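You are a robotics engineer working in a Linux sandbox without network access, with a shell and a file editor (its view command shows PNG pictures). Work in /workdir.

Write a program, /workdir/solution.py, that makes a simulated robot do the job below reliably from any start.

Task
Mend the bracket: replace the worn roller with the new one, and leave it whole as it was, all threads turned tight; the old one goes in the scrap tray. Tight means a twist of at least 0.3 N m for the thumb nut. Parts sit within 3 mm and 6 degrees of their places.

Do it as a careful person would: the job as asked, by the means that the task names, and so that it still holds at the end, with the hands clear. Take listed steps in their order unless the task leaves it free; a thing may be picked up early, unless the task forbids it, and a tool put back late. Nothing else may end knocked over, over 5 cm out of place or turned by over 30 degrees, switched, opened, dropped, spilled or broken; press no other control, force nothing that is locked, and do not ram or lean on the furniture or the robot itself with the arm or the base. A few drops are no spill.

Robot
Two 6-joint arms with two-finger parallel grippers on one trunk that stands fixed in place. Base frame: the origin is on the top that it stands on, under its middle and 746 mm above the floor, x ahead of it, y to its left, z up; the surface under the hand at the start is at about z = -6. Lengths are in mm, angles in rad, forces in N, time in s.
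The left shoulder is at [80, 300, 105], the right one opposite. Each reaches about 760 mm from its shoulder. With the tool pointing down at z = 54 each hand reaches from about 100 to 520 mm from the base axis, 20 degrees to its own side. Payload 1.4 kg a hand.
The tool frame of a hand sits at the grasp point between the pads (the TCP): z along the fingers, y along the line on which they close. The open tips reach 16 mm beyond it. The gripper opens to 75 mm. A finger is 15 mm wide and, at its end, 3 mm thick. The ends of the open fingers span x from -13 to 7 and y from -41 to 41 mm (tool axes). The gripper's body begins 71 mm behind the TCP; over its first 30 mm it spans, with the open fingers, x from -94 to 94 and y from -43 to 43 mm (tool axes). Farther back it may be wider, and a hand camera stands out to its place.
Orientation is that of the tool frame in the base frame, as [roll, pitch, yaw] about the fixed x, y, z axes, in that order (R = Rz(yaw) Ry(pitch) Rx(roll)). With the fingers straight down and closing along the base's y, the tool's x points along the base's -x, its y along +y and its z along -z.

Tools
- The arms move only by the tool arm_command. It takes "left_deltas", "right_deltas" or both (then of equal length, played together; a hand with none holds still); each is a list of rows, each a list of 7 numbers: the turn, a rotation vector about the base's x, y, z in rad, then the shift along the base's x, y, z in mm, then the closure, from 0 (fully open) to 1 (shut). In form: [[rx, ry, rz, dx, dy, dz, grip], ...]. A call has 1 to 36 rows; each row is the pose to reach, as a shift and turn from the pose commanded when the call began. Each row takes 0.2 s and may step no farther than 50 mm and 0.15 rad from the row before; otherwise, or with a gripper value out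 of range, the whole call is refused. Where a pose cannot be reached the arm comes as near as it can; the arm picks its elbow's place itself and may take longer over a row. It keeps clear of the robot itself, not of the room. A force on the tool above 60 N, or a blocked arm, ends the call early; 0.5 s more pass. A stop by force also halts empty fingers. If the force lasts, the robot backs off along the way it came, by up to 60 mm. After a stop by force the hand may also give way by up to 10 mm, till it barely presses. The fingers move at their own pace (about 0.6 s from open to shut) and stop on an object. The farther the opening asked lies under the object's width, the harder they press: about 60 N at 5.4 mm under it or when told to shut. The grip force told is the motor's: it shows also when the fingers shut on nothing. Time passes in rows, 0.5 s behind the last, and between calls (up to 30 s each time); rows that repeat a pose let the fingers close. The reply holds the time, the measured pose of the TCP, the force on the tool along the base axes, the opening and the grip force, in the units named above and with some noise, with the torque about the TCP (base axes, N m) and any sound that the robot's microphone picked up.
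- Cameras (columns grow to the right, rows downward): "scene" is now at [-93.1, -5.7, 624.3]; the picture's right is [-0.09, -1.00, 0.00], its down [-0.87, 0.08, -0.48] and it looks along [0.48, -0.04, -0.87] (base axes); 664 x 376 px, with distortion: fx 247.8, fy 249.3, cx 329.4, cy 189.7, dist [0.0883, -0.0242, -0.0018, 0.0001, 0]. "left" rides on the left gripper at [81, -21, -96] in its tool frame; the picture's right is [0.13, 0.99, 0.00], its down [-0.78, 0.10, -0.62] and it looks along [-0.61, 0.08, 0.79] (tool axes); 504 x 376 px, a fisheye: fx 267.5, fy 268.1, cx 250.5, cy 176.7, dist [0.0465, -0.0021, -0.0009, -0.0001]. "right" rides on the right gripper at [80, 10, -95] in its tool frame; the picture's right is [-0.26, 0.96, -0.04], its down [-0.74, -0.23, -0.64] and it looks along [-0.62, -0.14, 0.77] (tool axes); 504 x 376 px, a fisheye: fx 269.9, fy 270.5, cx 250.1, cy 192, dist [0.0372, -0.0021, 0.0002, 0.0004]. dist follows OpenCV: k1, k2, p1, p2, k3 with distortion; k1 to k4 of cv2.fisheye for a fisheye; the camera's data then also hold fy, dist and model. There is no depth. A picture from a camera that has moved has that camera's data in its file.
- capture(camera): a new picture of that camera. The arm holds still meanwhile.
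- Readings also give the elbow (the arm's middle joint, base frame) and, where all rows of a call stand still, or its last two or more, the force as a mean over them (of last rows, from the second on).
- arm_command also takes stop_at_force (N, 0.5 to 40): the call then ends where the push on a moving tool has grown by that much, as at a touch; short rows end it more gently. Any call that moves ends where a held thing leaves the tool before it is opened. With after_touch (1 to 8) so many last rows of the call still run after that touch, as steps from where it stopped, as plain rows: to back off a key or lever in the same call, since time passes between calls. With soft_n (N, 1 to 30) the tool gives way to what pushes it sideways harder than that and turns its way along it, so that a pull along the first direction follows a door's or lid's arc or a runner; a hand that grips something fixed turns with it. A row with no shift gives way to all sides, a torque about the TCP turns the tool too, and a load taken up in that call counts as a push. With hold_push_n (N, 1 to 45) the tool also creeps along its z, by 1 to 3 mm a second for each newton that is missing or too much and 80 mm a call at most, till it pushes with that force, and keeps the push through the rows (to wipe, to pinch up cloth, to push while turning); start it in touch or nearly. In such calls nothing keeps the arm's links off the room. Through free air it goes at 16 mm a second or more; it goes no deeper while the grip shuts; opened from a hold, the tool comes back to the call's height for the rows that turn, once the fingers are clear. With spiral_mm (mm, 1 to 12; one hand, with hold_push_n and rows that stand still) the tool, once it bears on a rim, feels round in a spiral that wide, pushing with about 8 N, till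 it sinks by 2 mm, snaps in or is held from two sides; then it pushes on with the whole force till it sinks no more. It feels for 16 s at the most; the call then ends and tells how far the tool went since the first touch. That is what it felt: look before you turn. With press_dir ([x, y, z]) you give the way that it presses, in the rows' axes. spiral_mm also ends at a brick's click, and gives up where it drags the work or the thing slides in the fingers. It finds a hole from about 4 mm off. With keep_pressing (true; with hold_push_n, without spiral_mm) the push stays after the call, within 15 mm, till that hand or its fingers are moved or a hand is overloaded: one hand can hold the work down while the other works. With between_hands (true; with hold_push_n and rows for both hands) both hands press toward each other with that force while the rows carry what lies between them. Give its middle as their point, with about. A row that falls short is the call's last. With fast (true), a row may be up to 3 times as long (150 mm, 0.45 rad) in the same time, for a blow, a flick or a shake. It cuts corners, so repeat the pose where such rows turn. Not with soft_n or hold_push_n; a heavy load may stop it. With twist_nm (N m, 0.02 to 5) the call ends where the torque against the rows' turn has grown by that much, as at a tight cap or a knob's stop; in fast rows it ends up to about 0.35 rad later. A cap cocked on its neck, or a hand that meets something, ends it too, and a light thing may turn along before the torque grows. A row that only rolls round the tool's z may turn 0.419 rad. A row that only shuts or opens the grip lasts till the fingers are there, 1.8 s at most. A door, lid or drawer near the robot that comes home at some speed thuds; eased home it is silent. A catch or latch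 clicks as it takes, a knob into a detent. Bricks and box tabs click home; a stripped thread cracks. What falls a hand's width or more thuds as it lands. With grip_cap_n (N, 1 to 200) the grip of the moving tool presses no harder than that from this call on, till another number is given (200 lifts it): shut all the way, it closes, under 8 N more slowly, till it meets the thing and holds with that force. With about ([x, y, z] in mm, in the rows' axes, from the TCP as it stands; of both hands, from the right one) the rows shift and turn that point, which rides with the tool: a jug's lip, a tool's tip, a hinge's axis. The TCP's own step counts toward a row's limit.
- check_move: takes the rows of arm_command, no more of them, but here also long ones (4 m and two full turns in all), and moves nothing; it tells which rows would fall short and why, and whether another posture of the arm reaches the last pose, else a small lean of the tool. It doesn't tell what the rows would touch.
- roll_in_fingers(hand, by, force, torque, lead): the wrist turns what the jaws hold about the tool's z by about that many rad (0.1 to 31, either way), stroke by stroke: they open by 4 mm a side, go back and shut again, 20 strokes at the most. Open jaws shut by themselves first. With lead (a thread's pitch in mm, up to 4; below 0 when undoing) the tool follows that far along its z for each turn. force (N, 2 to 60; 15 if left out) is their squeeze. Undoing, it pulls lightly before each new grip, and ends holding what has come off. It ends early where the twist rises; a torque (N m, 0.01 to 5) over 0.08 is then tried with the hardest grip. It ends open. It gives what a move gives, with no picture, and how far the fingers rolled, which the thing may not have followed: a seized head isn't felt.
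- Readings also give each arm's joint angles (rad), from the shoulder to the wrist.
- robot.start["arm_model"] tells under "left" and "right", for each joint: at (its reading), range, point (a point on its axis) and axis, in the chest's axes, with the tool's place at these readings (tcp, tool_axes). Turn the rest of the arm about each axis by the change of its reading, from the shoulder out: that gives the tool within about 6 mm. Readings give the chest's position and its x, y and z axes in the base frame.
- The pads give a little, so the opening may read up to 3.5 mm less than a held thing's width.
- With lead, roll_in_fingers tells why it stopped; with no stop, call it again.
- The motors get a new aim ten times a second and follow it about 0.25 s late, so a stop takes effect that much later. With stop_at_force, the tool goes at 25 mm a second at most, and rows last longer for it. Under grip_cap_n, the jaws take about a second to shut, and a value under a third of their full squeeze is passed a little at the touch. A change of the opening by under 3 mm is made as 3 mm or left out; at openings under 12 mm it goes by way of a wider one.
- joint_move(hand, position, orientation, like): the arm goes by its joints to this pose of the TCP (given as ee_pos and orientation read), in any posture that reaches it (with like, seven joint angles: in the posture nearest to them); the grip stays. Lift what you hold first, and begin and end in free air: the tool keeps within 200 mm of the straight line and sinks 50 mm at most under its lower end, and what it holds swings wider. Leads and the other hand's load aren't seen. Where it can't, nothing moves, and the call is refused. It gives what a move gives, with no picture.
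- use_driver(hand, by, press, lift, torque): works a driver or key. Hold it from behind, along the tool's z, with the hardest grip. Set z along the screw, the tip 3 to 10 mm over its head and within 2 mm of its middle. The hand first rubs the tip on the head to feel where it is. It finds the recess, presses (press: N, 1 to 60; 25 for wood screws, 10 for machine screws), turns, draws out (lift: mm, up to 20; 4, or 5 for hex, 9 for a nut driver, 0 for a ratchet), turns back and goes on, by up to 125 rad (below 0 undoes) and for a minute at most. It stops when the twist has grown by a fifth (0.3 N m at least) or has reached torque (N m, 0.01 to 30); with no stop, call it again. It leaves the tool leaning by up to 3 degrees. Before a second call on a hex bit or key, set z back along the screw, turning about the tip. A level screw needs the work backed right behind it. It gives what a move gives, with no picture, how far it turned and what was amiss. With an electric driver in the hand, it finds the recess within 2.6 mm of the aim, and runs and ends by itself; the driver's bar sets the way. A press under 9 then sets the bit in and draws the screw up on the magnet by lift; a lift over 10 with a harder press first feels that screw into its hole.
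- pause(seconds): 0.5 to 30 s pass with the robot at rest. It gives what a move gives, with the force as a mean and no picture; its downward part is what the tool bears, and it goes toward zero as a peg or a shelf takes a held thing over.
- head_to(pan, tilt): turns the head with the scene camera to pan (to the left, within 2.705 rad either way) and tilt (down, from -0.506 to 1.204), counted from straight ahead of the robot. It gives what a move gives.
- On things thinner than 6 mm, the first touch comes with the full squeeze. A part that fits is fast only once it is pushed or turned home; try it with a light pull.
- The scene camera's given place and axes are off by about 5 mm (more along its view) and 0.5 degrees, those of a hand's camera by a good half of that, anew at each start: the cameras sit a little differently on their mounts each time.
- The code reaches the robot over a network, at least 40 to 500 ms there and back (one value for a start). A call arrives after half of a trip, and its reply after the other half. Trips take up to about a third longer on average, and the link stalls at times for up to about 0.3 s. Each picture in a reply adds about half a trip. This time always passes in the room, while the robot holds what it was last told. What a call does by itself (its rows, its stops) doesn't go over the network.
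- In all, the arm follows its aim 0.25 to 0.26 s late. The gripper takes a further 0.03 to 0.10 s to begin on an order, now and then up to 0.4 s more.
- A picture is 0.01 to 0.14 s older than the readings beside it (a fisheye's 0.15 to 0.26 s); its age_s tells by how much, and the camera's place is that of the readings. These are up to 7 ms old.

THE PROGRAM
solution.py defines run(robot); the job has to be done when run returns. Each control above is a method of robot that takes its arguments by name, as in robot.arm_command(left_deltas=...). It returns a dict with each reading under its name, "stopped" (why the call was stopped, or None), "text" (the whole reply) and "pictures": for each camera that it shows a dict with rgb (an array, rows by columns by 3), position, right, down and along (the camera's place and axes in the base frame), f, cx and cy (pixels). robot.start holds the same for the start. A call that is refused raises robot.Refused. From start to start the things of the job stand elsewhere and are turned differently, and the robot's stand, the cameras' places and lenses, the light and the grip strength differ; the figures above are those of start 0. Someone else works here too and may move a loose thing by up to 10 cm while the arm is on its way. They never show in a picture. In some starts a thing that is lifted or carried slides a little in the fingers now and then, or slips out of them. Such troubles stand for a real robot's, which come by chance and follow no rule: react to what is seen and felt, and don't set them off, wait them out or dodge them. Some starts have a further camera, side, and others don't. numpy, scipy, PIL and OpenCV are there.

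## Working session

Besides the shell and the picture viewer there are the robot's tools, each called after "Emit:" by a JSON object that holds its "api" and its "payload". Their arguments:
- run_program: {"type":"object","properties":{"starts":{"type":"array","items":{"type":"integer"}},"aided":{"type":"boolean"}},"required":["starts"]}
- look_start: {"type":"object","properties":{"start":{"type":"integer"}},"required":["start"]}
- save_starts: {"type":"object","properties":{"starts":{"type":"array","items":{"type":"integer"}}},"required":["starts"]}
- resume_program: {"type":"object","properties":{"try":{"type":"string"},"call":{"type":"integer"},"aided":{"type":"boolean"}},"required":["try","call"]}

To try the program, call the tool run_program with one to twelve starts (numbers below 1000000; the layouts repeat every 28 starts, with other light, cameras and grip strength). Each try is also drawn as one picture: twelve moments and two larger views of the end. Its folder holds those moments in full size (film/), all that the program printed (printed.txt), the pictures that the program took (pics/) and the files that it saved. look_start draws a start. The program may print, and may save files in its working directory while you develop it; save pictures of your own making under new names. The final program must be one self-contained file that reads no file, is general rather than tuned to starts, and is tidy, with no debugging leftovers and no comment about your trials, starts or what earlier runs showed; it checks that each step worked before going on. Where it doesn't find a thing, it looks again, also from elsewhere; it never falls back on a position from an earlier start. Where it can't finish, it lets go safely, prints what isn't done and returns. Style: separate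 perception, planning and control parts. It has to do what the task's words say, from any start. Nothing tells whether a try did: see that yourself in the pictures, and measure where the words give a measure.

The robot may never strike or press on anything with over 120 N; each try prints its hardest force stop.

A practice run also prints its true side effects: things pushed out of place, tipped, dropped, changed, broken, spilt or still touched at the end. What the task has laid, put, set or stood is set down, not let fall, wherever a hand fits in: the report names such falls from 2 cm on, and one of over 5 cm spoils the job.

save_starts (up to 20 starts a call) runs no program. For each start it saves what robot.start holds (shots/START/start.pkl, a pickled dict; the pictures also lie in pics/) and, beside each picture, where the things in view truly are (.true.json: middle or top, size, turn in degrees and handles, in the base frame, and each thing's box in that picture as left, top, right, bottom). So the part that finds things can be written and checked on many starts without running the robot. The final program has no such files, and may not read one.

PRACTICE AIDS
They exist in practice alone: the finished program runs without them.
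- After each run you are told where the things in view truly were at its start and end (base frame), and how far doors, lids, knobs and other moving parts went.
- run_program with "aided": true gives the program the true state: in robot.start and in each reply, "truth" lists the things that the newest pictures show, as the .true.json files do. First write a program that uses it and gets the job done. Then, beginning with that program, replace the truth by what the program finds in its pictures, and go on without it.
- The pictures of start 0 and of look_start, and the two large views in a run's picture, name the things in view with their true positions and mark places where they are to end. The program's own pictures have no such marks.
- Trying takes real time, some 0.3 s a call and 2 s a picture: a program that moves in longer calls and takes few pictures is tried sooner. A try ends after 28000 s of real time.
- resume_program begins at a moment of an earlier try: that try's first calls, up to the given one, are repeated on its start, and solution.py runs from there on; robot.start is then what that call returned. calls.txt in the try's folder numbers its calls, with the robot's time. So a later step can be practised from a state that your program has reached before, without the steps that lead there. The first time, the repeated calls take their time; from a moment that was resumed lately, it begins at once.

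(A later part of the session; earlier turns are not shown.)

View /workdir/view/s0.png

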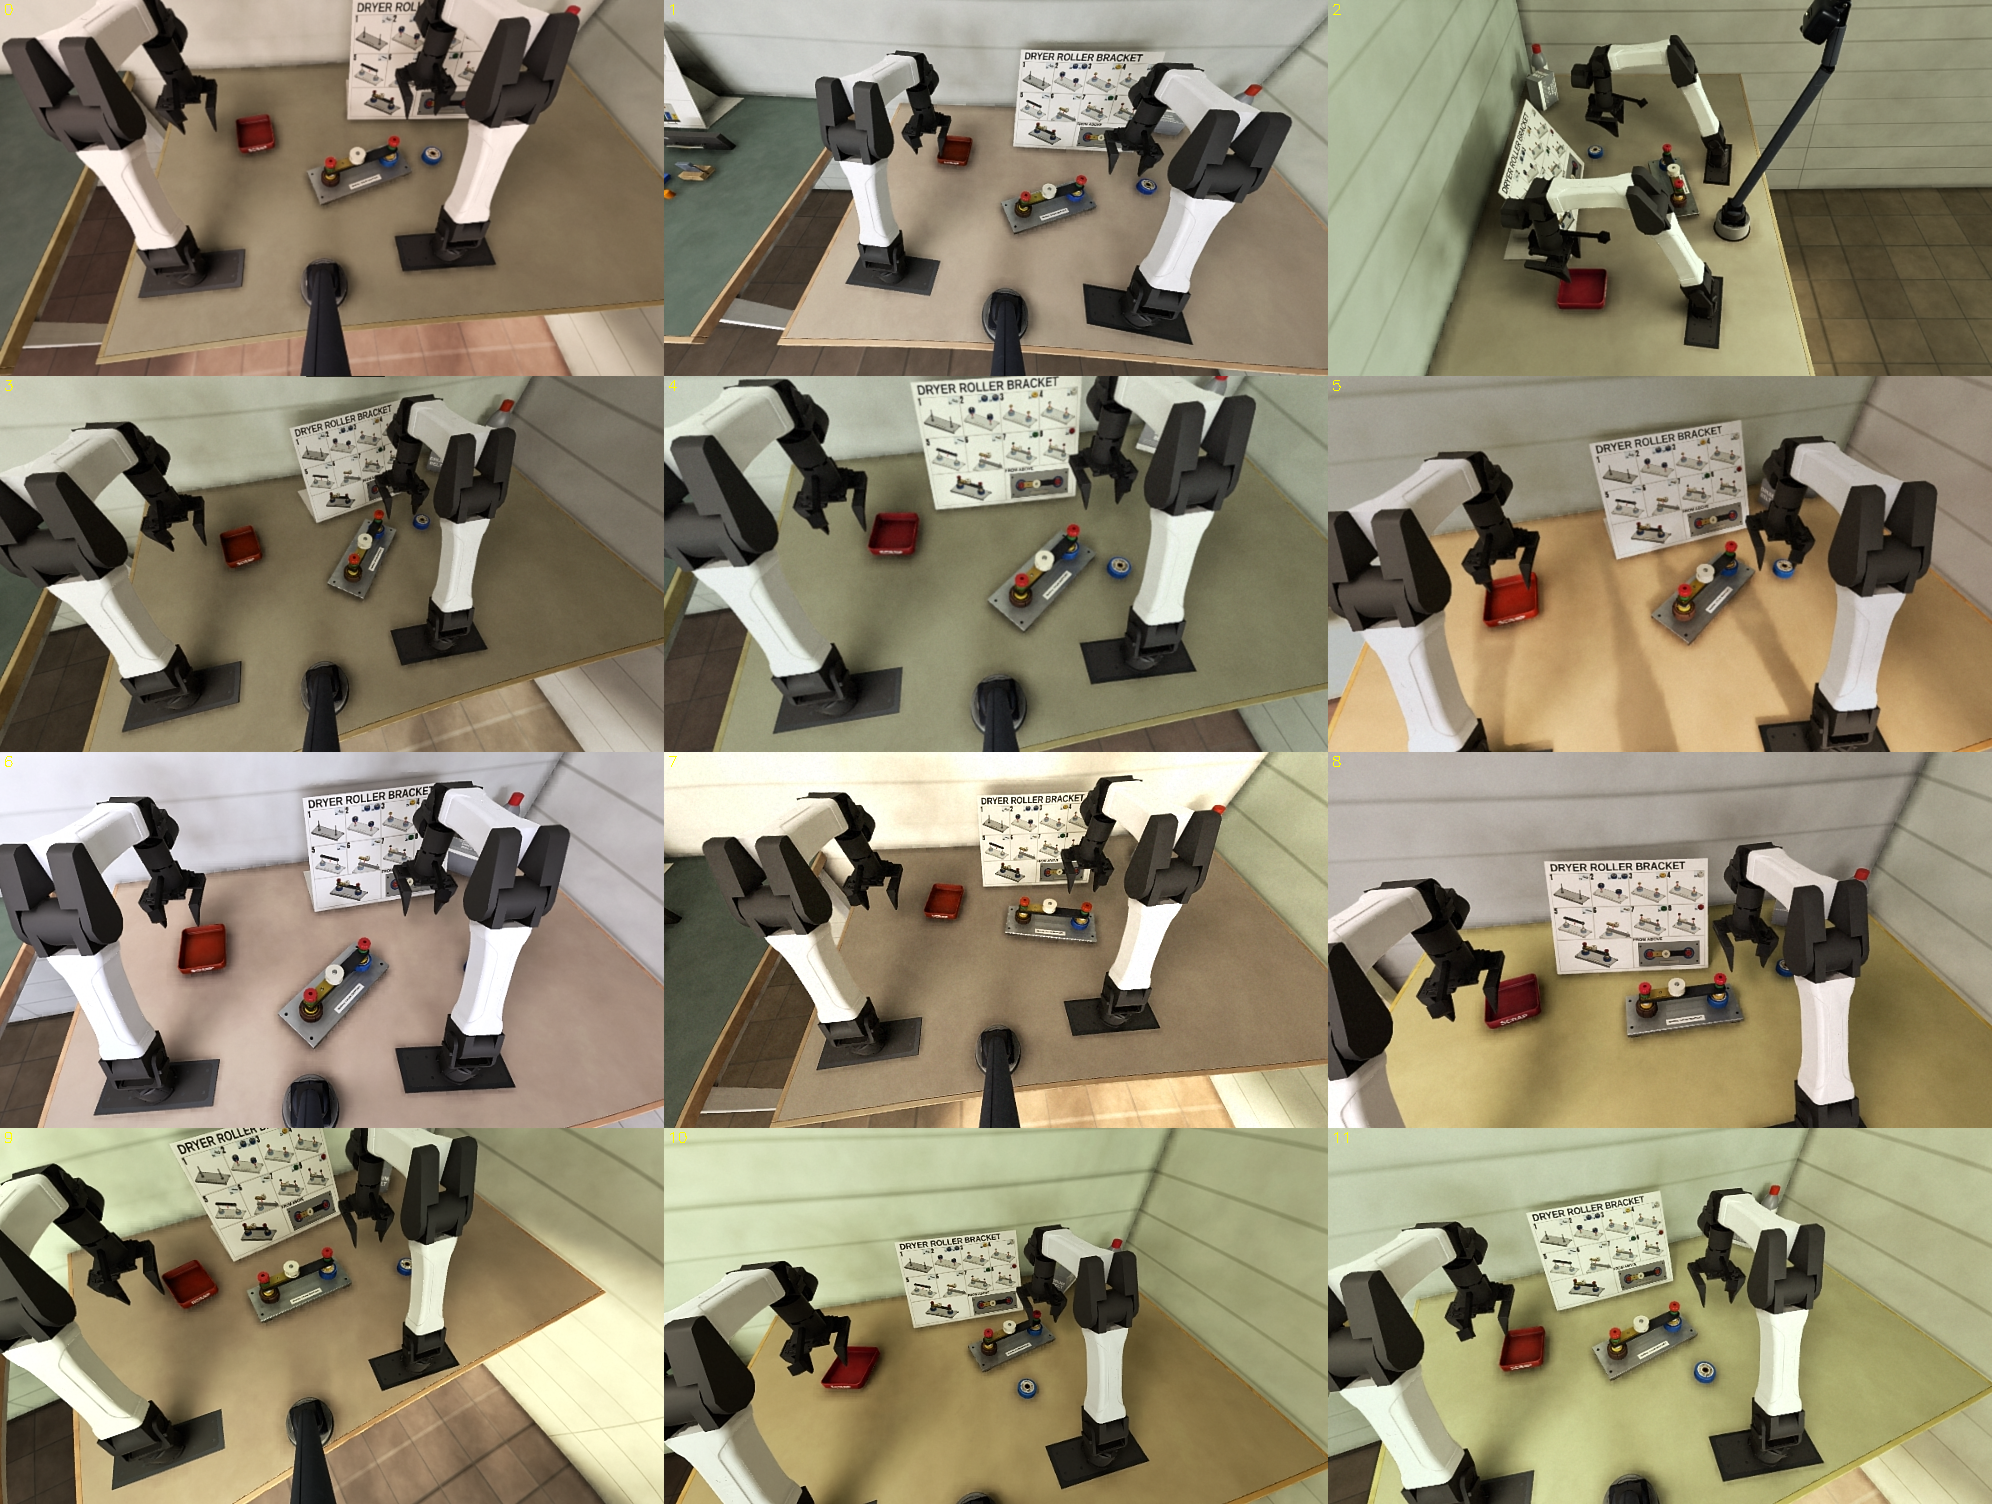

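View /workdir/view/s1.png

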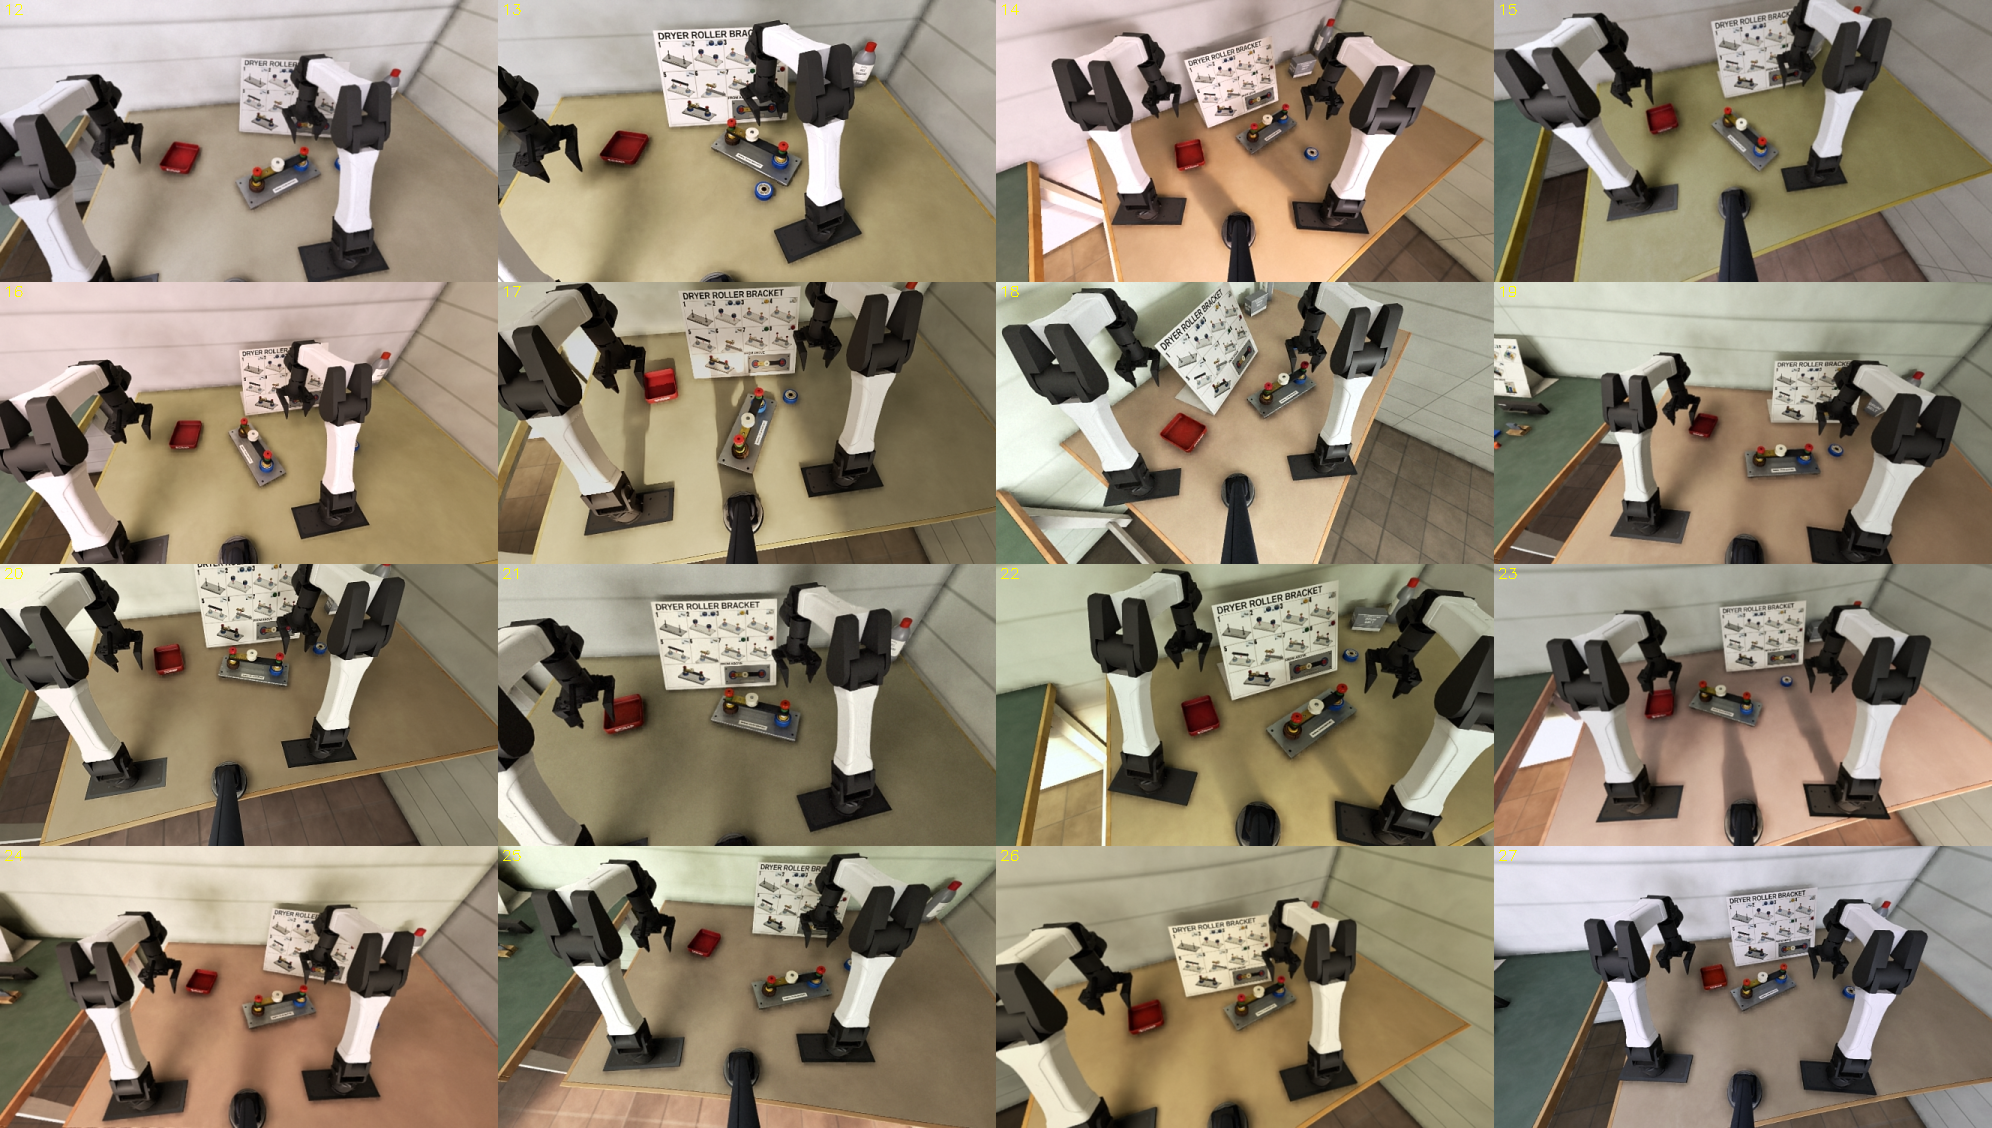

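```bash
cd /workdir; python3 - <<'EOF'
import pickle, numpy as np
np.set_printoptions(precision=2,suppress=True,linewidth=200)
for i in range(28):
    d=pickle.load(open(f'shots/{i}/start.pkl','rb'))
    P=d['pictures']
    print(i, P['scene']['position'],P['scene']['along'],P['scene']['f'],P['scene']['rgb'].shape, d.get('head pan, tilt'), [ (P[k]['position'],P[k]['f']) for k in P if k=='side'], d['left_ee_pos'],d['right_ee_pos'],d['right_orientation'],P['right']['position'],P['right']['rgb'].shape,P['right']['f'])
import json,glob
for i in [3,5,9]:
    T={}
    for f in glob.glob(f'shots/{i}/pics/*.true.json'):
        for t in json.load(open(f))['things']:
            T[(t['name'],tuple(t.get('centre',t.get('top'))))]=t
    for t in T.values(): print(i,{k:v for k,v in t.items() if k!='box'})
EOF
```

```text
0 [-93.1  -5.7 624.3] [ 0.48 -0.04 -0.87] 247.8 (376, 664, 3) [-0.086, 1.065] [] [398.2, 296.4, 112.8] [397.7, -297.0, 120.0] [3.138, -0.033, 3.14] [ 320.6 -286.1  216.8] (376, 504, 3) 269.9
1 [-84.4  11.2 634.6] [ 0.6   0.09 -0.8 ] 228.2 (376, 664, 3) [0.147, 0.922] [(array([ 387. , 1879. ,  786.6]), 769.3)] [397.0, 296.2, 110.4] [397.8, -297.1, 118.1] [3.138, -0.033, 3.141] [ 317.  -284.6  219.6] (376, 504, 3) 274.4
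2 [  55.8 1080.  1142.1] [ 0.1  -0.71 -0.69] 518.6 (376, 664, 3) None [(array([-1440.3,  2146.6,  1489. ]), 769.3)] [396.4, 296.3, 114.0] [397.2, -296.7, 121.2] [3.138, -0.033, -3.14] [ 312.5 -278.   222.1] (376, 504, 3) 250.1
3 [-88.2 -13.6 630.5] [ 0.55 -0.1  -0.83] 244.1 (376, 664, 3) [-0.187, 0.977] [(array([ 251.9, 2703.8, 1107.1]), 769.3)] [397.3, 296.1, 112.9] [398.0, -296.6, 119.5] [3.138, -0.03, -3.141] [ 315.4 -283.8  217.9] (376, 504, 3) 270.4
4 [-90.8  -9.7 627. ] [ 0.51 -0.07 -0.85] 291.7 (376, 664, 3) [-0.14, 1.025] [(array([-584.2, 2030.4, 1432.3]), 769.3)] [396.4, 296.6, 112.5] [397.3, -296.8, 119.1] [3.138, -0.031, 3.14] [ 319.9 -273.8  218.5] (376, 504, 3) 263.1
5 [-78.8  -8.4 641.9] [ 0.67 -0.07 -0.74] 316.2 (376, 664, 3) [-0.103, 0.831] [(array([ 117.2, 1248.2,  584.3]), 769.3)] [398.4, 296.7, 116.1] [396.2, -296.6, 121.9] [3.138, -0.036, 3.141] [ 320.6 -274.9  219.1] (376, 504, 3) 263.4
6 [-83.7  -4.  634.4] [ 0.6  -0.03 -0.8 ] 280.6 (376, 664, 3) [-0.054, 0.923] [] [396.5, 296.5, 112.3] [397.6, -296.7, 119.1] [3.138, -0.03, -3.14] [ 320.7 -285.9  218.1] (376, 504, 3) 246.1
7 [-87.6  -7.7 630. ] [ 0.55 -0.06 -0.83] 230.2 (376, 664, 3) [-0.106, 0.983] [(array([ 354.4, 2050.7,  777.3]), 769.3)] [396.9, 297.2, 113.9] [397.3, -297.2, 121.2] [3.14, -0.031, -3.14] [ 315.4 -283.2  219.7] (376, 504, 3) 250.4
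8 [-75.7 -17.6 649.6] [ 0.72 -0.15 -0.67] 313.9 (376, 664, 3) [-0.208, 0.737] [] [396.6, 296.9, 112.4] [397.8, -296.6, 118.8] [3.138, -0.031, -3.138] [ 317.2 -279.8  219.5] (376, 504, 3) 259.1
9 [-96.  -21.5 624.6] [ 0.46 -0.16 -0.87] 245.0 (376, 664, 3) [-0.325, 1.061] [(array([ 339.7,  987.2, 1355.7]), 769.3)] [397.9, 296.3, 112.9] [397.8, -296.2, 119.3] [3.137, -0.032, -3.138] [ 321.1 -278.2  217.3] (376, 504, 3) 257.5
10 [-78.  -21.7 647.2] [ 0.7  -0.18 -0.69] 242.7 (376, 664, 3) [-0.258, 0.766] [(array([ -82.7, 3103.4, 1249.1]), 769.3)] [396.5, 296.8, 115.2] [397.9, -296.4, 119.7] [3.136, -0.03, -3.14] [ 317.8 -273.9  220.2] (376, 504, 3) 256.2
11 [-79.3 -13.8 642.2] [ 0.67 -0.11 -0.73] 267.6 (376, 664, 3) [-0.169, 0.826] [(array([  15.9, 2045.4, 1200.3]), 769.3)] [399.4, 297.6, 110.4] [398.4, -297.0, 122.5] [3.138, -0.016, -3.14] [ 320.3 -275.3  219.1] (376, 504, 3) 264.4
12 [-77.8 -13.5 644.7] [ 0.69 -0.11 -0.71] 280.5 (376, 664, 3) [-0.162, 0.796] [] [396.6, 296.6, 113.3] [398.1, -296.8, 119.4] [3.138, -0.031, -3.141] [ 321.5 -283.6  219.6] (376, 504, 3) 277.2
13 [-85.5 -26.4 638. ] [ 0.6  -0.21 -0.77] 310.7 (376, 664, 3) [-0.342, 0.878] [] [397.9, 296.4, 113.2] [397.6, -297.1, 120.3] [-3.142, -0.032, 3.133] [ 325.8 -282.5  216.4] (376, 504, 3) 274.6
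14 [-87.    2.2 630.5] [ 0.56  0.02 -0.83] 232.3 (376, 664, 3) [0.03, 0.976] [(array([ -36.8, 1001.2, 1420.6]), 769.3)] [395.0, 296.5, 113.6] [398.0, -296.9, 120.1] [3.138, -0.03, 3.14] [ 319.6 -279.5  218.3] (376, 504, 3) 254.0
15 [-93.4  -9.6 624.4] [ 0.48 -0.07 -0.87] 230.8 (376, 664, 3) [-0.145, 1.063] [(array([ 131.1, 2274.3,  750.5]), 769.3)] [394.8, 296.4, 114.1] [397.3, -297.1, 120.6] [3.138, -0.031, -3.13] [ 322.9 -277.4  218.2] (376, 504, 3) 267.8
16 [-79.3 -16.2 643. ] [ 0.67 -0.13 -0.73] 244.4 (376, 664, 3) [-0.197, 0.815] [] [394.9, 296.4, 113.3] [398.0, -296.9, 119.3] [3.138, -0.031, 3.142] [ 317.7 -283.1  218.8] (376, 504, 3) 258.0
17 [-90.9 -10.3 626.9] [ 0.51 -0.08 -0.86] 281.7 (376, 664, 3) [-0.147, 1.026] [(array([ 630. , 1183.4, 1523.8]), 769.3)] [396.7, 296.6, 113.0] [397.8, -296.7, 119.8] [3.138, -0.03, -3.141] [ 320.8 -278.1  216.4] (376, 504, 3) 251.4
18 [-91.8  -7.4 625.5] [ 0.5  -0.05 -0.87] 235.8 (376, 664, 3) [-0.108, 1.045] [(array([-460.6, 1016.8, 1123. ]), 769.3)] [397.3, 296.4, 113.1] [397.9, -296.4, 119.0] [3.137, -0.031, -3.14] [ 322.5 -283.4  217.7] (376, 504, 3) 259.2
19 [-77.3   9.4 644.5] [ 0.69  0.08 -0.72] 230.2 (376, 664, 3) [0.113, 0.798] [(array([ 429.4, 1306.9,  726.4]), 769.3)] [397.5, 296.8, 108.3] [396.3, -297.2, 121.8] [3.138, -0.034, -3.141] [ 313.9 -279.9  223.3] (376, 504, 3) 256.6
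20 [-91.8  -9.7 626. ] [ 0.5  -0.07 -0.86] 250.9 (376, 664, 3) [-0.141, 1.04] [] [397.8, 296.4, 114.1] [396.8, -296.4, 120.7] [3.138, -0.031, 3.14] [ 315.2 -283.   221.7] (376, 504, 3) 264.3
21 [-82.9 -19.1 638.6] [ 0.63 -0.16 -0.76] 307.6 (376, 664, 3) [-0.243, 0.871] [(array([ 776.4, 1022. , 1428.5]), 769.3)] [393.9, 296.4, 113.5] [397.5, -297.2, 118.9] [3.14, -0.03, 3.139] [ 320.9 -280.4  220.8] (376, 504, 3) 268.5
22 [-84.9  14.  634.5] [ 0.59  0.11 -0.8 ] 295.9 (376, 664, 3) [0.183, 0.923] [(array([-1529.3,  2668.9,  1175.7]), 769.3)] [397.1, 296.5, 113.7] [397.1, -296.8, 120.7] [3.138, -0.035, -3.14] [ 321.2 -279.4  220.8] (376, 504, 3) 259.6
23 [-81.6  -0.5 637.1] [ 0.63 -0.   -0.78] 249.8 (376, 664, 3) [-0.005, 0.888] [(array([-710.7, 3025. , 1158.2]), 769.3)] [397.1, 297.0, 111.8] [398.3, -296.6, 118.4] [3.138, -0.03, -3.14] [ 318.4 -279.2  217.4] (376, 504, 3) 258.0
24 [-81.4  -5.4 637.4] [ 0.63 -0.04 -0.77] 243.3 (376, 664, 3) [-0.068, 0.885] [] [398.4, 296.9, 112.8] [396.8, -297.1, 121.3] [3.14, -0.035, -3.14] [ 320.  -275.4  218.3] (376, 504, 3) 246.7
25 [-87.5  -1.6 629.9] [ 0.55 -0.01 -0.83] 243.8 (376, 664, 3) [-0.023, 0.984] [] [396.8, 296.7, 113.3] [398.0, -296.7, 120.1] [3.138, -0.03, -3.142] [ 324.7 -286.7  216.4] (376, 504, 3) 274.1
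26 [-82.1 -19.  639.7] [ 0.64 -0.16 -0.76] 248.6 (376, 664, 3) [-0.241, 0.855] [] [398.2, 296.6, 114.0] [397.7, -301.6, 119.1] [-3.131, -0.033, 3.14] [ 315.5 -288.4  217. ] (376, 504, 3) 239.2
27 [-82.5   3.7 636. ] [ 0.62  0.03 -0.79] 231.1 (376, 664, 3) [0.049, 0.902] [(array([ 266.6,  739. , 1519.8]), 769.3)] [398.4, 296.5, 111.6] [397.5, -296.9, 118.9] [3.14, -0.033, 3.14] [ 320.9 -273.8  215.4] (376, 504, 3) 253.7
3 {'name': 'bracket plate', 'centre': [349.0, -181.0, 47.0], 'size': [287.0, 115.0, 105.0], 'yaw': -37.0, 'tilt': 0, 'foot_top_z': [-6.0, 99.0]}
3 {'name': 'new roller', 'centre': [448.0, -408.0, 6.0], 'size': [54.0, 54.0, 23.0], 'yaw': 22.0, 'tilt': 0, 'foot_top_z': [-6.0, 17.0]}
3 {'name': 'roller', 'centre': [421.0, -236.0, 29.0], 'size': [54.0, 54.0, 23.0], 'yaw': -37.0, 'tilt': 0, 'foot_top_z': [17.0, 40.0]}
3 {'name': 'nylon spacer', 'centre': [276.0, -126.0, 54.0], 'size': [21.0, 21.0, 11.0], 'yaw': -37.0, 'tilt': 0, 'foot_top_z': [49.0, 60.0]}
3 {'name': 'nylon spacer', 'centre': [421.0, -236.0, 54.0], 'size': [21.0, 21.0, 11.0], 'yaw': -37.0, 'tilt': 0, 'foot_top_z': [49.0, 60.0]}
3 {'name': 'axle brace', 'centre': [349.0, -181.0, 69.0], 'size': [215.0, 29.0, 17.0], 'yaw': -37.0, 'tilt': 0, 'foot_top_z': [61.0, 78.0]}
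3 {'name': 'idler arm', 'centre': [309.0, -151.0, 87.0], 'size': [109.0, 40.0, 33.0], 'yaw': -37.0, 'tilt': 0, 'foot_top_z': [70.0, 103.0]}
3 {'name': 'damping bush', 'centre': [421.0, -236.0, 82.0], 'size': [22.0, 22.0, 9.0], 'yaw': -37.0, 'tilt': 0, 'foot_top_z': [78.0, 87.0]}
3 {'name': 'retaining ring', 'centre': [276.0, -126.0, 45.0], 'size': [28.0, 28.0, 8.0], 'yaw': -37.0, 'tilt': 0, 'foot_top_z': [41.0, 49.0]}
3 {'name': 'retaining ring', 'centre': [421.0, -236.0, 45.0], 'size': [28.0, 28.0, 8.0], 'yaw': -37.0, 'tilt': 0, 'foot_top_z': [41.0, 49.0]}
3 {'name': 'thumb nut', 'centre': [276.0, -126.0, 96.0], 'size': [30.0, 30.0, 19.0], 'yaw': -37.0, 'tilt': 0, 'foot_top_z': [86.0, 106.0]}
3 {'name': 'thumb nut', 'centre': [421.0, -236.0, 98.0], 'size': [30.0, 30.0, 19.0], 'yaw': 107.0, 'tilt': 0, 'foot_top_z': [88.0, 107.0]}
3 {'name': 'worn roller', 'centre': [276.0, -126.0, 29.0], 'size': [54.0, 54.0, 23.0], 'yaw': -37.0, 'tilt': 0, 'foot_top_z': [17.0, 40.0]}
3 {'name': 'scrap', 'top': [454.0, 196.0, -1.0], 'size': [97.0, 124.0], 'yaw': -77.0}
3 {'name': 'scrap tray', 'centre': [454.0, 196.0, 9.0], 'size': [103.0, 130.0, 30.0], 'yaw': -77.0, 'tilt': 0, 'foot_top_z': [-6.0, 24.0]}
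3 {'name': 'leaflet', 'centre': [663.0, -222.0, 121.0], 'size': [402.0, 184.0, 254.0], 'yaw': -75.0, 'tilt': 0, 'foot_top_z': [-6.0, 248.0]}
5 {'name': 'bracket plate', 'centre': [421.0, -146.0, 48.0], 'size': [291.0, 117.0, 106.0], 'yaw': -46.0, 'tilt': 0, 'foot_top_z': [-5.0, 101.0]}
5 {'name': 'new roller', 'centre': [481.0, -370.0, 7.0], 'size': [54.0, 54.0, 23.0], 'yaw': -109.0, 'tilt': 0, 'foot_top_z': [-5.0, 19.0]}
5 {'name': 'roller', 'centre': [485.0, -213.0, 30.0], 'size': [54.0, 54.0, 23.0], 'yaw': -46.0, 'tilt': 0, 'foot_top_z': [19.0, 42.0]}
5 {'name': 'nylon spacer', 'centre': [357.0, -79.0, 56.0], 'size': [21.0, 21.0, 12.0], 'yaw': -46.0, 'tilt': 0, 'foot_top_z': [50.0, 62.0]}
5 {'name': 'nylon spacer', 'centre': [485.0, -213.0, 56.0], 'size': [21.0, 21.0, 12.0], 'yaw': -46.0, 'tilt': 0, 'foot_top_z': [50.0, 62.0]}
5 {'name': 'axle brace', 'centre': [421.0, -146.0, 71.0], 'size': [218.0, 29.0, 18.0], 'yaw': -46.0, 'tilt': 0, 'foot_top_z': [62.0, 80.0]}
5 {'name': 'idler arm', 'centre': [386.0, -110.0, 89.0], 'size': [111.0, 41.0, 33.0], 'yaw': -46.0, 'tilt': 0, 'foot_top_z': [72.0, 105.0]}
5 {'name': 'damping bush', 'centre': [357.0, -79.0, 84.0], 'size': [22.0, 22.0, 9.0], 'yaw': -46.0, 'tilt': 0, 'foot_top_z': [80.0, 89.0]}
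5 {'name': 'damping bush', 'centre': [485.0, -213.0, 84.0], 'size': [22.0, 22.0, 9.0], 'yaw': -46.0, 'tilt': 0, 'foot_top_z': [80.0, 89.0]}
5 {'name': 'retaining ring', 'centre': [357.0, -79.0, 46.0], 'size': [28.0, 28.0, 8.0], 'yaw': -46.0, 'tilt': 0, 'foot_top_z': [42.0, 50.0]}
5 {'name': 'retaining ring', 'centre': [485.0, -213.0, 46.0], 'size': [28.0, 28.0, 8.0], 'yaw': -46.0, 'tilt': 0, 'foot_top_z': [42.0, 50.0]}
5 {'name': 'thumb nut', 'centre': [357.0, -79.0, 98.0], 'size': [30.0, 30.0, 19.0], 'yaw': -46.0, 'tilt': 0, 'foot_top_z': [89.0, 108.0]}
5 {'name': 'thumb nut', 'centre': [485.0, -213.0, 98.0], 'size': [30.0, 30.0, 19.0], 'yaw': -46.0, 'tilt': 0, 'foot_top_z': [89.0, 108.0]}
5 {'name': 'worn roller', 'centre': [357.0, -79.0, 30.0], 'size': [54.0, 54.0, 23.0], 'yaw': -46.0, 'tilt': 0, 'foot_top_z': [19.0, 42.0]}
5 {'name': 'scrap', 'top': [448.0, 337.0, -1.0], 'size': [111.0, 127.0], 'yaw': -78.0}
5 {'name': 'scrap tray', 'centre': [448.0, 337.0, 9.0], 'size': [117.0, 133.0, 27.0], 'yaw': -78.0, 'tilt': 0, 'foot_top_z': [-5.0, 22.0]}
9 {'name': 'bracket plate', 'centre': [383.0, -80.0, 54.0], 'size': [300.0, 120.0, 109.0], 'yaw': -80.0, 'tilt': 0, 'foot_top_z': [0.0, 109.0]}
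9 {'name': 'new roller', 'centre': [352.0, -424.0, 12.0], 'size': [56.0, 56.0, 24.0], 'yaw': -140.0, 'tilt': 0, 'foot_top_z': [0.0, 24.0]}
9 {'name': 'roller', 'centre': [399.0, -174.0, 36.0], 'size': [56.0, 56.0, 24.0], 'yaw': -80.0, 'tilt': 0, 'foot_top_z': [24.0, 48.0]}
9 {'name': 'nylon spacer', 'centre': [399.0, -174.0, 62.0], 'size': [22.0, 22.0, 12.0], 'yaw': -80.0, 'tilt': 0, 'foot_top_z': [56.0, 68.0]}
9 {'name': 'axle brace', 'centre': [383.0, -80.0, 78.0], 'size': [224.0, 30.0, 18.0], 'yaw': -80.0, 'tilt': 0, 'foot_top_z': [69.0, 87.0]}
9 {'name': 'idler arm', 'centre': [375.0, -29.0, 96.0], 'size': [114.0, 42.0, 34.0], 'yaw': -80.0, 'tilt': 0, 'foot_top_z': [79.0, 113.0]}
9 {'name': 'damping bush', 'centre': [368.0, 13.0, 91.0], 'size': [23.0, 23.0, 9.0], 'yaw': -80.0, 'tilt': 0, 'foot_top_z': [87.0, 96.0]}
9 {'name': 'damping bush', 'centre': [399.0, -174.0, 91.0], 'size': [23.0, 23.0, 9.0], 'yaw': -80.0, 'tilt': 0, 'foot_top_z': [87.0, 96.0]}
9 {'name': 'retaining ring', 'centre': [368.0, 13.0, 52.0], 'size': [29.0, 29.0, 8.0], 'yaw': -80.0, 'tilt': 0, 'foot_top_z': [48.0, 56.0]}
9 {'name': 'retaining ring', 'centre': [399.0, -174.0, 52.0], 'size': [29.0, 29.0, 8.0], 'yaw': -80.0, 'tilt': 0, 'foot_top_z': [48.0, 56.0]}
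9 {'name': 'thumb nut', 'centre': [368.0, 13.0, 106.0], 'size': [31.0, 31.0, 20.0], 'yaw': -80.0, 'tilt': 0, 'foot_top_z': [96.0, 116.0]}
9 {'name': 'thumb nut', 'centre': [399.0, -174.0, 106.0], 'size': [31.0, 31.0, 20.0], 'yaw': -80.0, 'tilt': 0, 'foot_top_z': [96.0, 116.0]}
9 {'name': 'worn roller', 'centre': [368.0, 13.0, 36.0], 'size': [56.0, 56.0, 24.0], 'yaw': -80.0, 'tilt': 0, 'foot_top_z': [24.0, 48.0]}
9 {'name': 'scrap', 'top': [494.0, 228.0, 4.0], 'size': [105.0, 131.0], 'yaw': -70.0}
9 {'name': 'scrap tray', 'centre': [494.0, 228.0, 14.0], 'size': [111.0, 137.0, 28.0], 'yaw': -70.0, 'tilt': 0, 'foot_top_z': [0.0, 28.0]}
9 {'name': 'leaflet', 'centre': [709.0, -84.0, 137.0], 'size': [433.0, 199.0, 274.0], 'yaw': -75.0, 'tilt': 0, 'foot_top_z': [0.0, 273.0]}
```

```bash
cd /workdir; cat > solution.py <<'EOF'
import numpy as np, time, pickle
from scipy.spatial.transform import Rotation as Rot

def run(robot):
    st={'r':robot.start}
    log=[]
    print([a for a in dir(robot) if not a.startswith('_')])
    def pose(h):
        r=st['r']; return np.array(r[h+'_ee_pos']), Rot.from_euler('xyz',r[h+'_orientation'])
    def go(h,p,R,g=0.0):
        p0,R0=pose(h)
        dp=np.array(p)-p0; dr=(R*R0.inv()).as_rotvec()
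        n=int(max(1,np.ceil(np.linalg.norm(dp)/35),np.ceil(np.linalg.norm(dr)/0.12)))
        rows=[list(dr*k/n)+list(dp*k/n)+[g] for k in range(1,n+1)]
        rows.append(rows[-1])
        t=time.time()
        st['r']=robot.arm_command(**{h+'_deltas':[[float(x) for x in r] for r in rows]})
        print('go',h,p,n,'real',round(time.time()-t,2),list(st['r']['pictures']))
        print(st['r']['text'])
    def cap(c):
        t=time.time()
        r=robot.capture(camera=c)
        print('cap',round(time.time()-t,2),list(r.keys())); print(r['text'])
        log.append((st['r'],r))
    def down(yaw,pitch=0):
        return Rot.from_euler('z',yaw)*Rot.from_euler('y',-pitch)*Rot.from_matrix(np.diag([-1.,1,-1]))
    T={t['name']:t for t in robot.start['truth']}
    A=np.array(T['worn roller']['centre']); B=np.array(T['roller']['centre'])
    go('right',[397,-297,200],down(0))
    M=(A+B)/2
    go('right',[M[0],M[1],200],down(0.3)); cap('right')
    go('right',[M[0],M[1],140],down(0.3)); cap('right')
    go('right',[A[0],A[1],140],down(0.3)); cap('right')
    go('right',[A[0],A[1],140],down(1.2)); cap('right')
    go('right',[A[0],A[1],140],down(1.87)); cap('right')
    go('right',[A[0],A[1],100],down(1.87)); cap('right')
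    go('right',[A[0],A[1],150],down(1.87),1.0); cap('right')
    go('right',[B[0],B[1],150],down(0.3),0.5); cap('right')
    go('right',[B[0],B[1],150],down(0.3),0.0)
    go('right',[B[0],B[1],100],down(0.3)); cap('right')
    go('right',[B[0],B[1],160],down(0.3))
    go('right',[470,-330,200],down(0,0.3)); cap('right')
    go('right',[480,-250,230],down(0,0.6)); cap('right')
    go('right',[480,-420,230],down(0,0.6)); cap('right')
    go('right',[470,-250,150],down(0,0.5)); cap('right')
    go('right',[470,-420,150],down(0,0.5)); cap('right')
    print(robot.check_move(right_deltas=[[0,0,0,400,0,0,0]])['text'])
    print(robot.check_move(right_deltas=[[0,0,0,-40,0,0,0]]))
    pickle.dump(log,open('log.pkl','wb'))
EOF
```

```text
(no output)
```

Emit:
{"api": "run_program", "payload": {"starts": [0], "aided": true}}

```text
start 0: the program ran to its end; ended at 41 s after 33 calls; force stops 0; side effects: none; picture: runs/003_start0/film.png
truly, at the start (base frame, mm): bracket plate middle [299.0, -125.0, 46.0], turned -73.0 degrees; new roller middle [335.0, -348.0, 5.0], turned 165.0 degrees; roller middle [325.0, -212.0, 28.0], turned -73.0 degrees; axle brace middle [299.0, -125.0, 68.0], turned -73.0 degrees; idler arm middle [285.0, -78.0, 85.0], turned -73.0 degrees; damping bush middle [273.0, -39.0, 81.0], turned -73.0 degrees; damping bush middle [325.0, -212.0, 81.0], turned -73.0 degrees; retaining ring middle [273.0, -39.0, 44.0], turned -73.0 degrees; retaining ring middle [325.0, -212.0, 44.0], turned -73.0 degrees; thumb nut middle [273.0, -39.0, 95.0], turned 109.0 degrees; thumb nut middle [325.0, -212.0, 95.0], turned -145.0 degrees; worn roller middle [273.0, -39.0, 28.0], turned -73.0 degrees; scrap top [465.0, 181.0, -2.0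], turned -81.0 degrees; scrap tray middle [465.0, 181.0, 7.0], turned -81.0 degrees; leaflet middle [590.0, -337.0, 127.0], turned -95.0 degrees
truly, at the end (base frame, mm): bracket plate middle [298.0, -105.0, 46.0], turned -76.0 degrees; new roller middle [335.0, -348.0, 5.0], turned 165.0 degrees; roller middle [320.0, -193.0, 28.0], turned -76.0 degrees; axle brace middle [298.0, -104.0, 68.0], turned -76.0 degrees; idler arm middle [286.0, -57.0, 85.0], turned -76.0 degrees; damping bush middle [276.0, -17.0, 81.0], turned -79.0 degrees; damping bush middle [320.0, -192.0, 81.0], turned -76.0 degrees; retaining ring middle [276.0, -18.0, 44.0], turned -76.0 degrees; retaining ring middle [320.0, -193.0, 44.0], turned -76.0 degrees; thumb nut middle [276.0, -18.0, 95.0], turned 108.0 degrees; thumb nut middle [320.0, -193.0, 95.0], turned -148.0 degrees; worn roller middle [276.0, -19.0, 28.0], turned -77.0 degrees; scrap top [465.0, 181.0, -2.0], turned -81.0 degrees; leaflet middle [590.0, -337.0, 127.0], turned -95.0 degrees; scrap tray middle [465.0, 181.0, 7.0], turned -81.0 degrees; drum belt box middle [748.0, -714.0, 38.0], turned -99.0 degrees
pped', 'text', 'taken', 'truth', 'pictures']
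taken
right hand would fall short: row 1 (row 1: the arm can't take that pose from this posture; short by 293.0 mm and 0.0 rad; no clear posture reaches the last pose from here)
{'stopped': None, 'text': 'every row is in reach', 'every row is in reach': '', 'truth': [{'name': 'bracket plate', 'centre': [298.0, -105.0, 46.0], 'size': [285.0, 114.0, 104.0], 'yaw': -76.0, 'tilt': 0, 'foot_top_z': [-6.0, 97.0]}, {'name': 'new roller', 'centre': [335.0, -348.0, 5.0], 'size': [53.0, 53.0, 23.0], 'yaw': 165.0, 'tilt': 0, 'foot_top_z': [-6.0, 16.0]}, {'name': 'roller', 'centre': [320.0, -193.0, 28.0], 'size': [53.0, 53.0, 23.0], 'yaw': -76.0, 'tilt': 0, 'foot_top_z': [16.0, 39.0]}, {'name': 'axle brace', 'centre': [298.0, -104.0, 68.0], 'size': [212.0, 28.0, 17.0], 'yaw': -76.0, 'tilt': 0, 'foot_top_z': [59.0, 77.0]}, {'name': 'idler arm', 'centre': [286.0, -57.0, 85.0], 'size': [108.0, 40.0, 32.0], 'yaw': -76.0, 'tilt': 0, 'foot_top_z': [69.0, 101.0]}, {'name': 'damping bush', 'centre': [276.0, -17.0, 81.0], 'size': [22.0, 22.0, 9.0], 'yaw': -79.0, 'tilt': 0, 'foot_top_z': [76.0, 85.0]}, {'name': 'damping bush', 'centre': [320.0, -192.0, 81.0], 'size': [22.0, 22.0, 9.0], 'yaw': -76.0, 'tilt': 0, 'foot_top_z': [77.0, 85.0]}, {'name': 'retaining ring', 'centre': [276.0, -18.0, 44.0], 'size': [28.0, 28.0, 8.0], 'yaw': -76.0, 'tilt': 0, 'foot_top_z': [40.0, 47.0]}, {'name': 'retaining ring', 'centre': [320.0, -193.0, 44.0], 'size': [28.0, 28.0, 8.0], 'yaw': -76.0, 'tilt': 0, 'foot_top_z': [40.0, 47.0]}, {'name': 'thumb nut', 'centre': [276.0, -18.0, 95.0], 'size': [29.0, 29.0, 19.0], 'yaw': 108.0, 'tilt': 0, 'foot_top_z': [85.0, 104.0]}, {'name': 'thumb nut', 'centre': [320.0, -193.0, 95.0], 'size': [29.0, 29.0, 19.0], 'yaw': -148.0, 'tilt': 0, 'foot_top_z': [86.0, 105.0]}, {'name':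 'worn roller', 'centre': [276.0, -19.0, 28.0], 'size': [53.0, 53.0, 23.0], 'yaw': -77.0, 'tilt': 0, 'foot_top_z': [16.0, 39.0]}, {'name': 'scrap', 'top': [465.0, 181.0, -2.0], 'size': [101.0, 118.0], 'yaw': -81.0}, {'name': 'leaflet', 'centre': [590.0, -337.0, 127.0], 'size': [423.0, 194.0, 267.0], 'yaw': -95.0, 'tilt': 0, 'foot_top_z': [-6.0, 261.0]}, {'name': 'scrap tray', 'centre': [465.0, 181.0, 7.0], 'size': [107.0, 123.0, 27.0], 'yaw': -81.0, 'tilt': 0, 'foot_top_z': [-6.0, 21.0]}, {'name': 'drum belt box', 'centre': [748.0, -714.0, 38.0], 'size': [117.0, 58.0, 89.0], 'yaw': -99.0, 'tilt': 0, 'foot_top_z': [-6.0, 83.0]}], 'pictures': {}}
```

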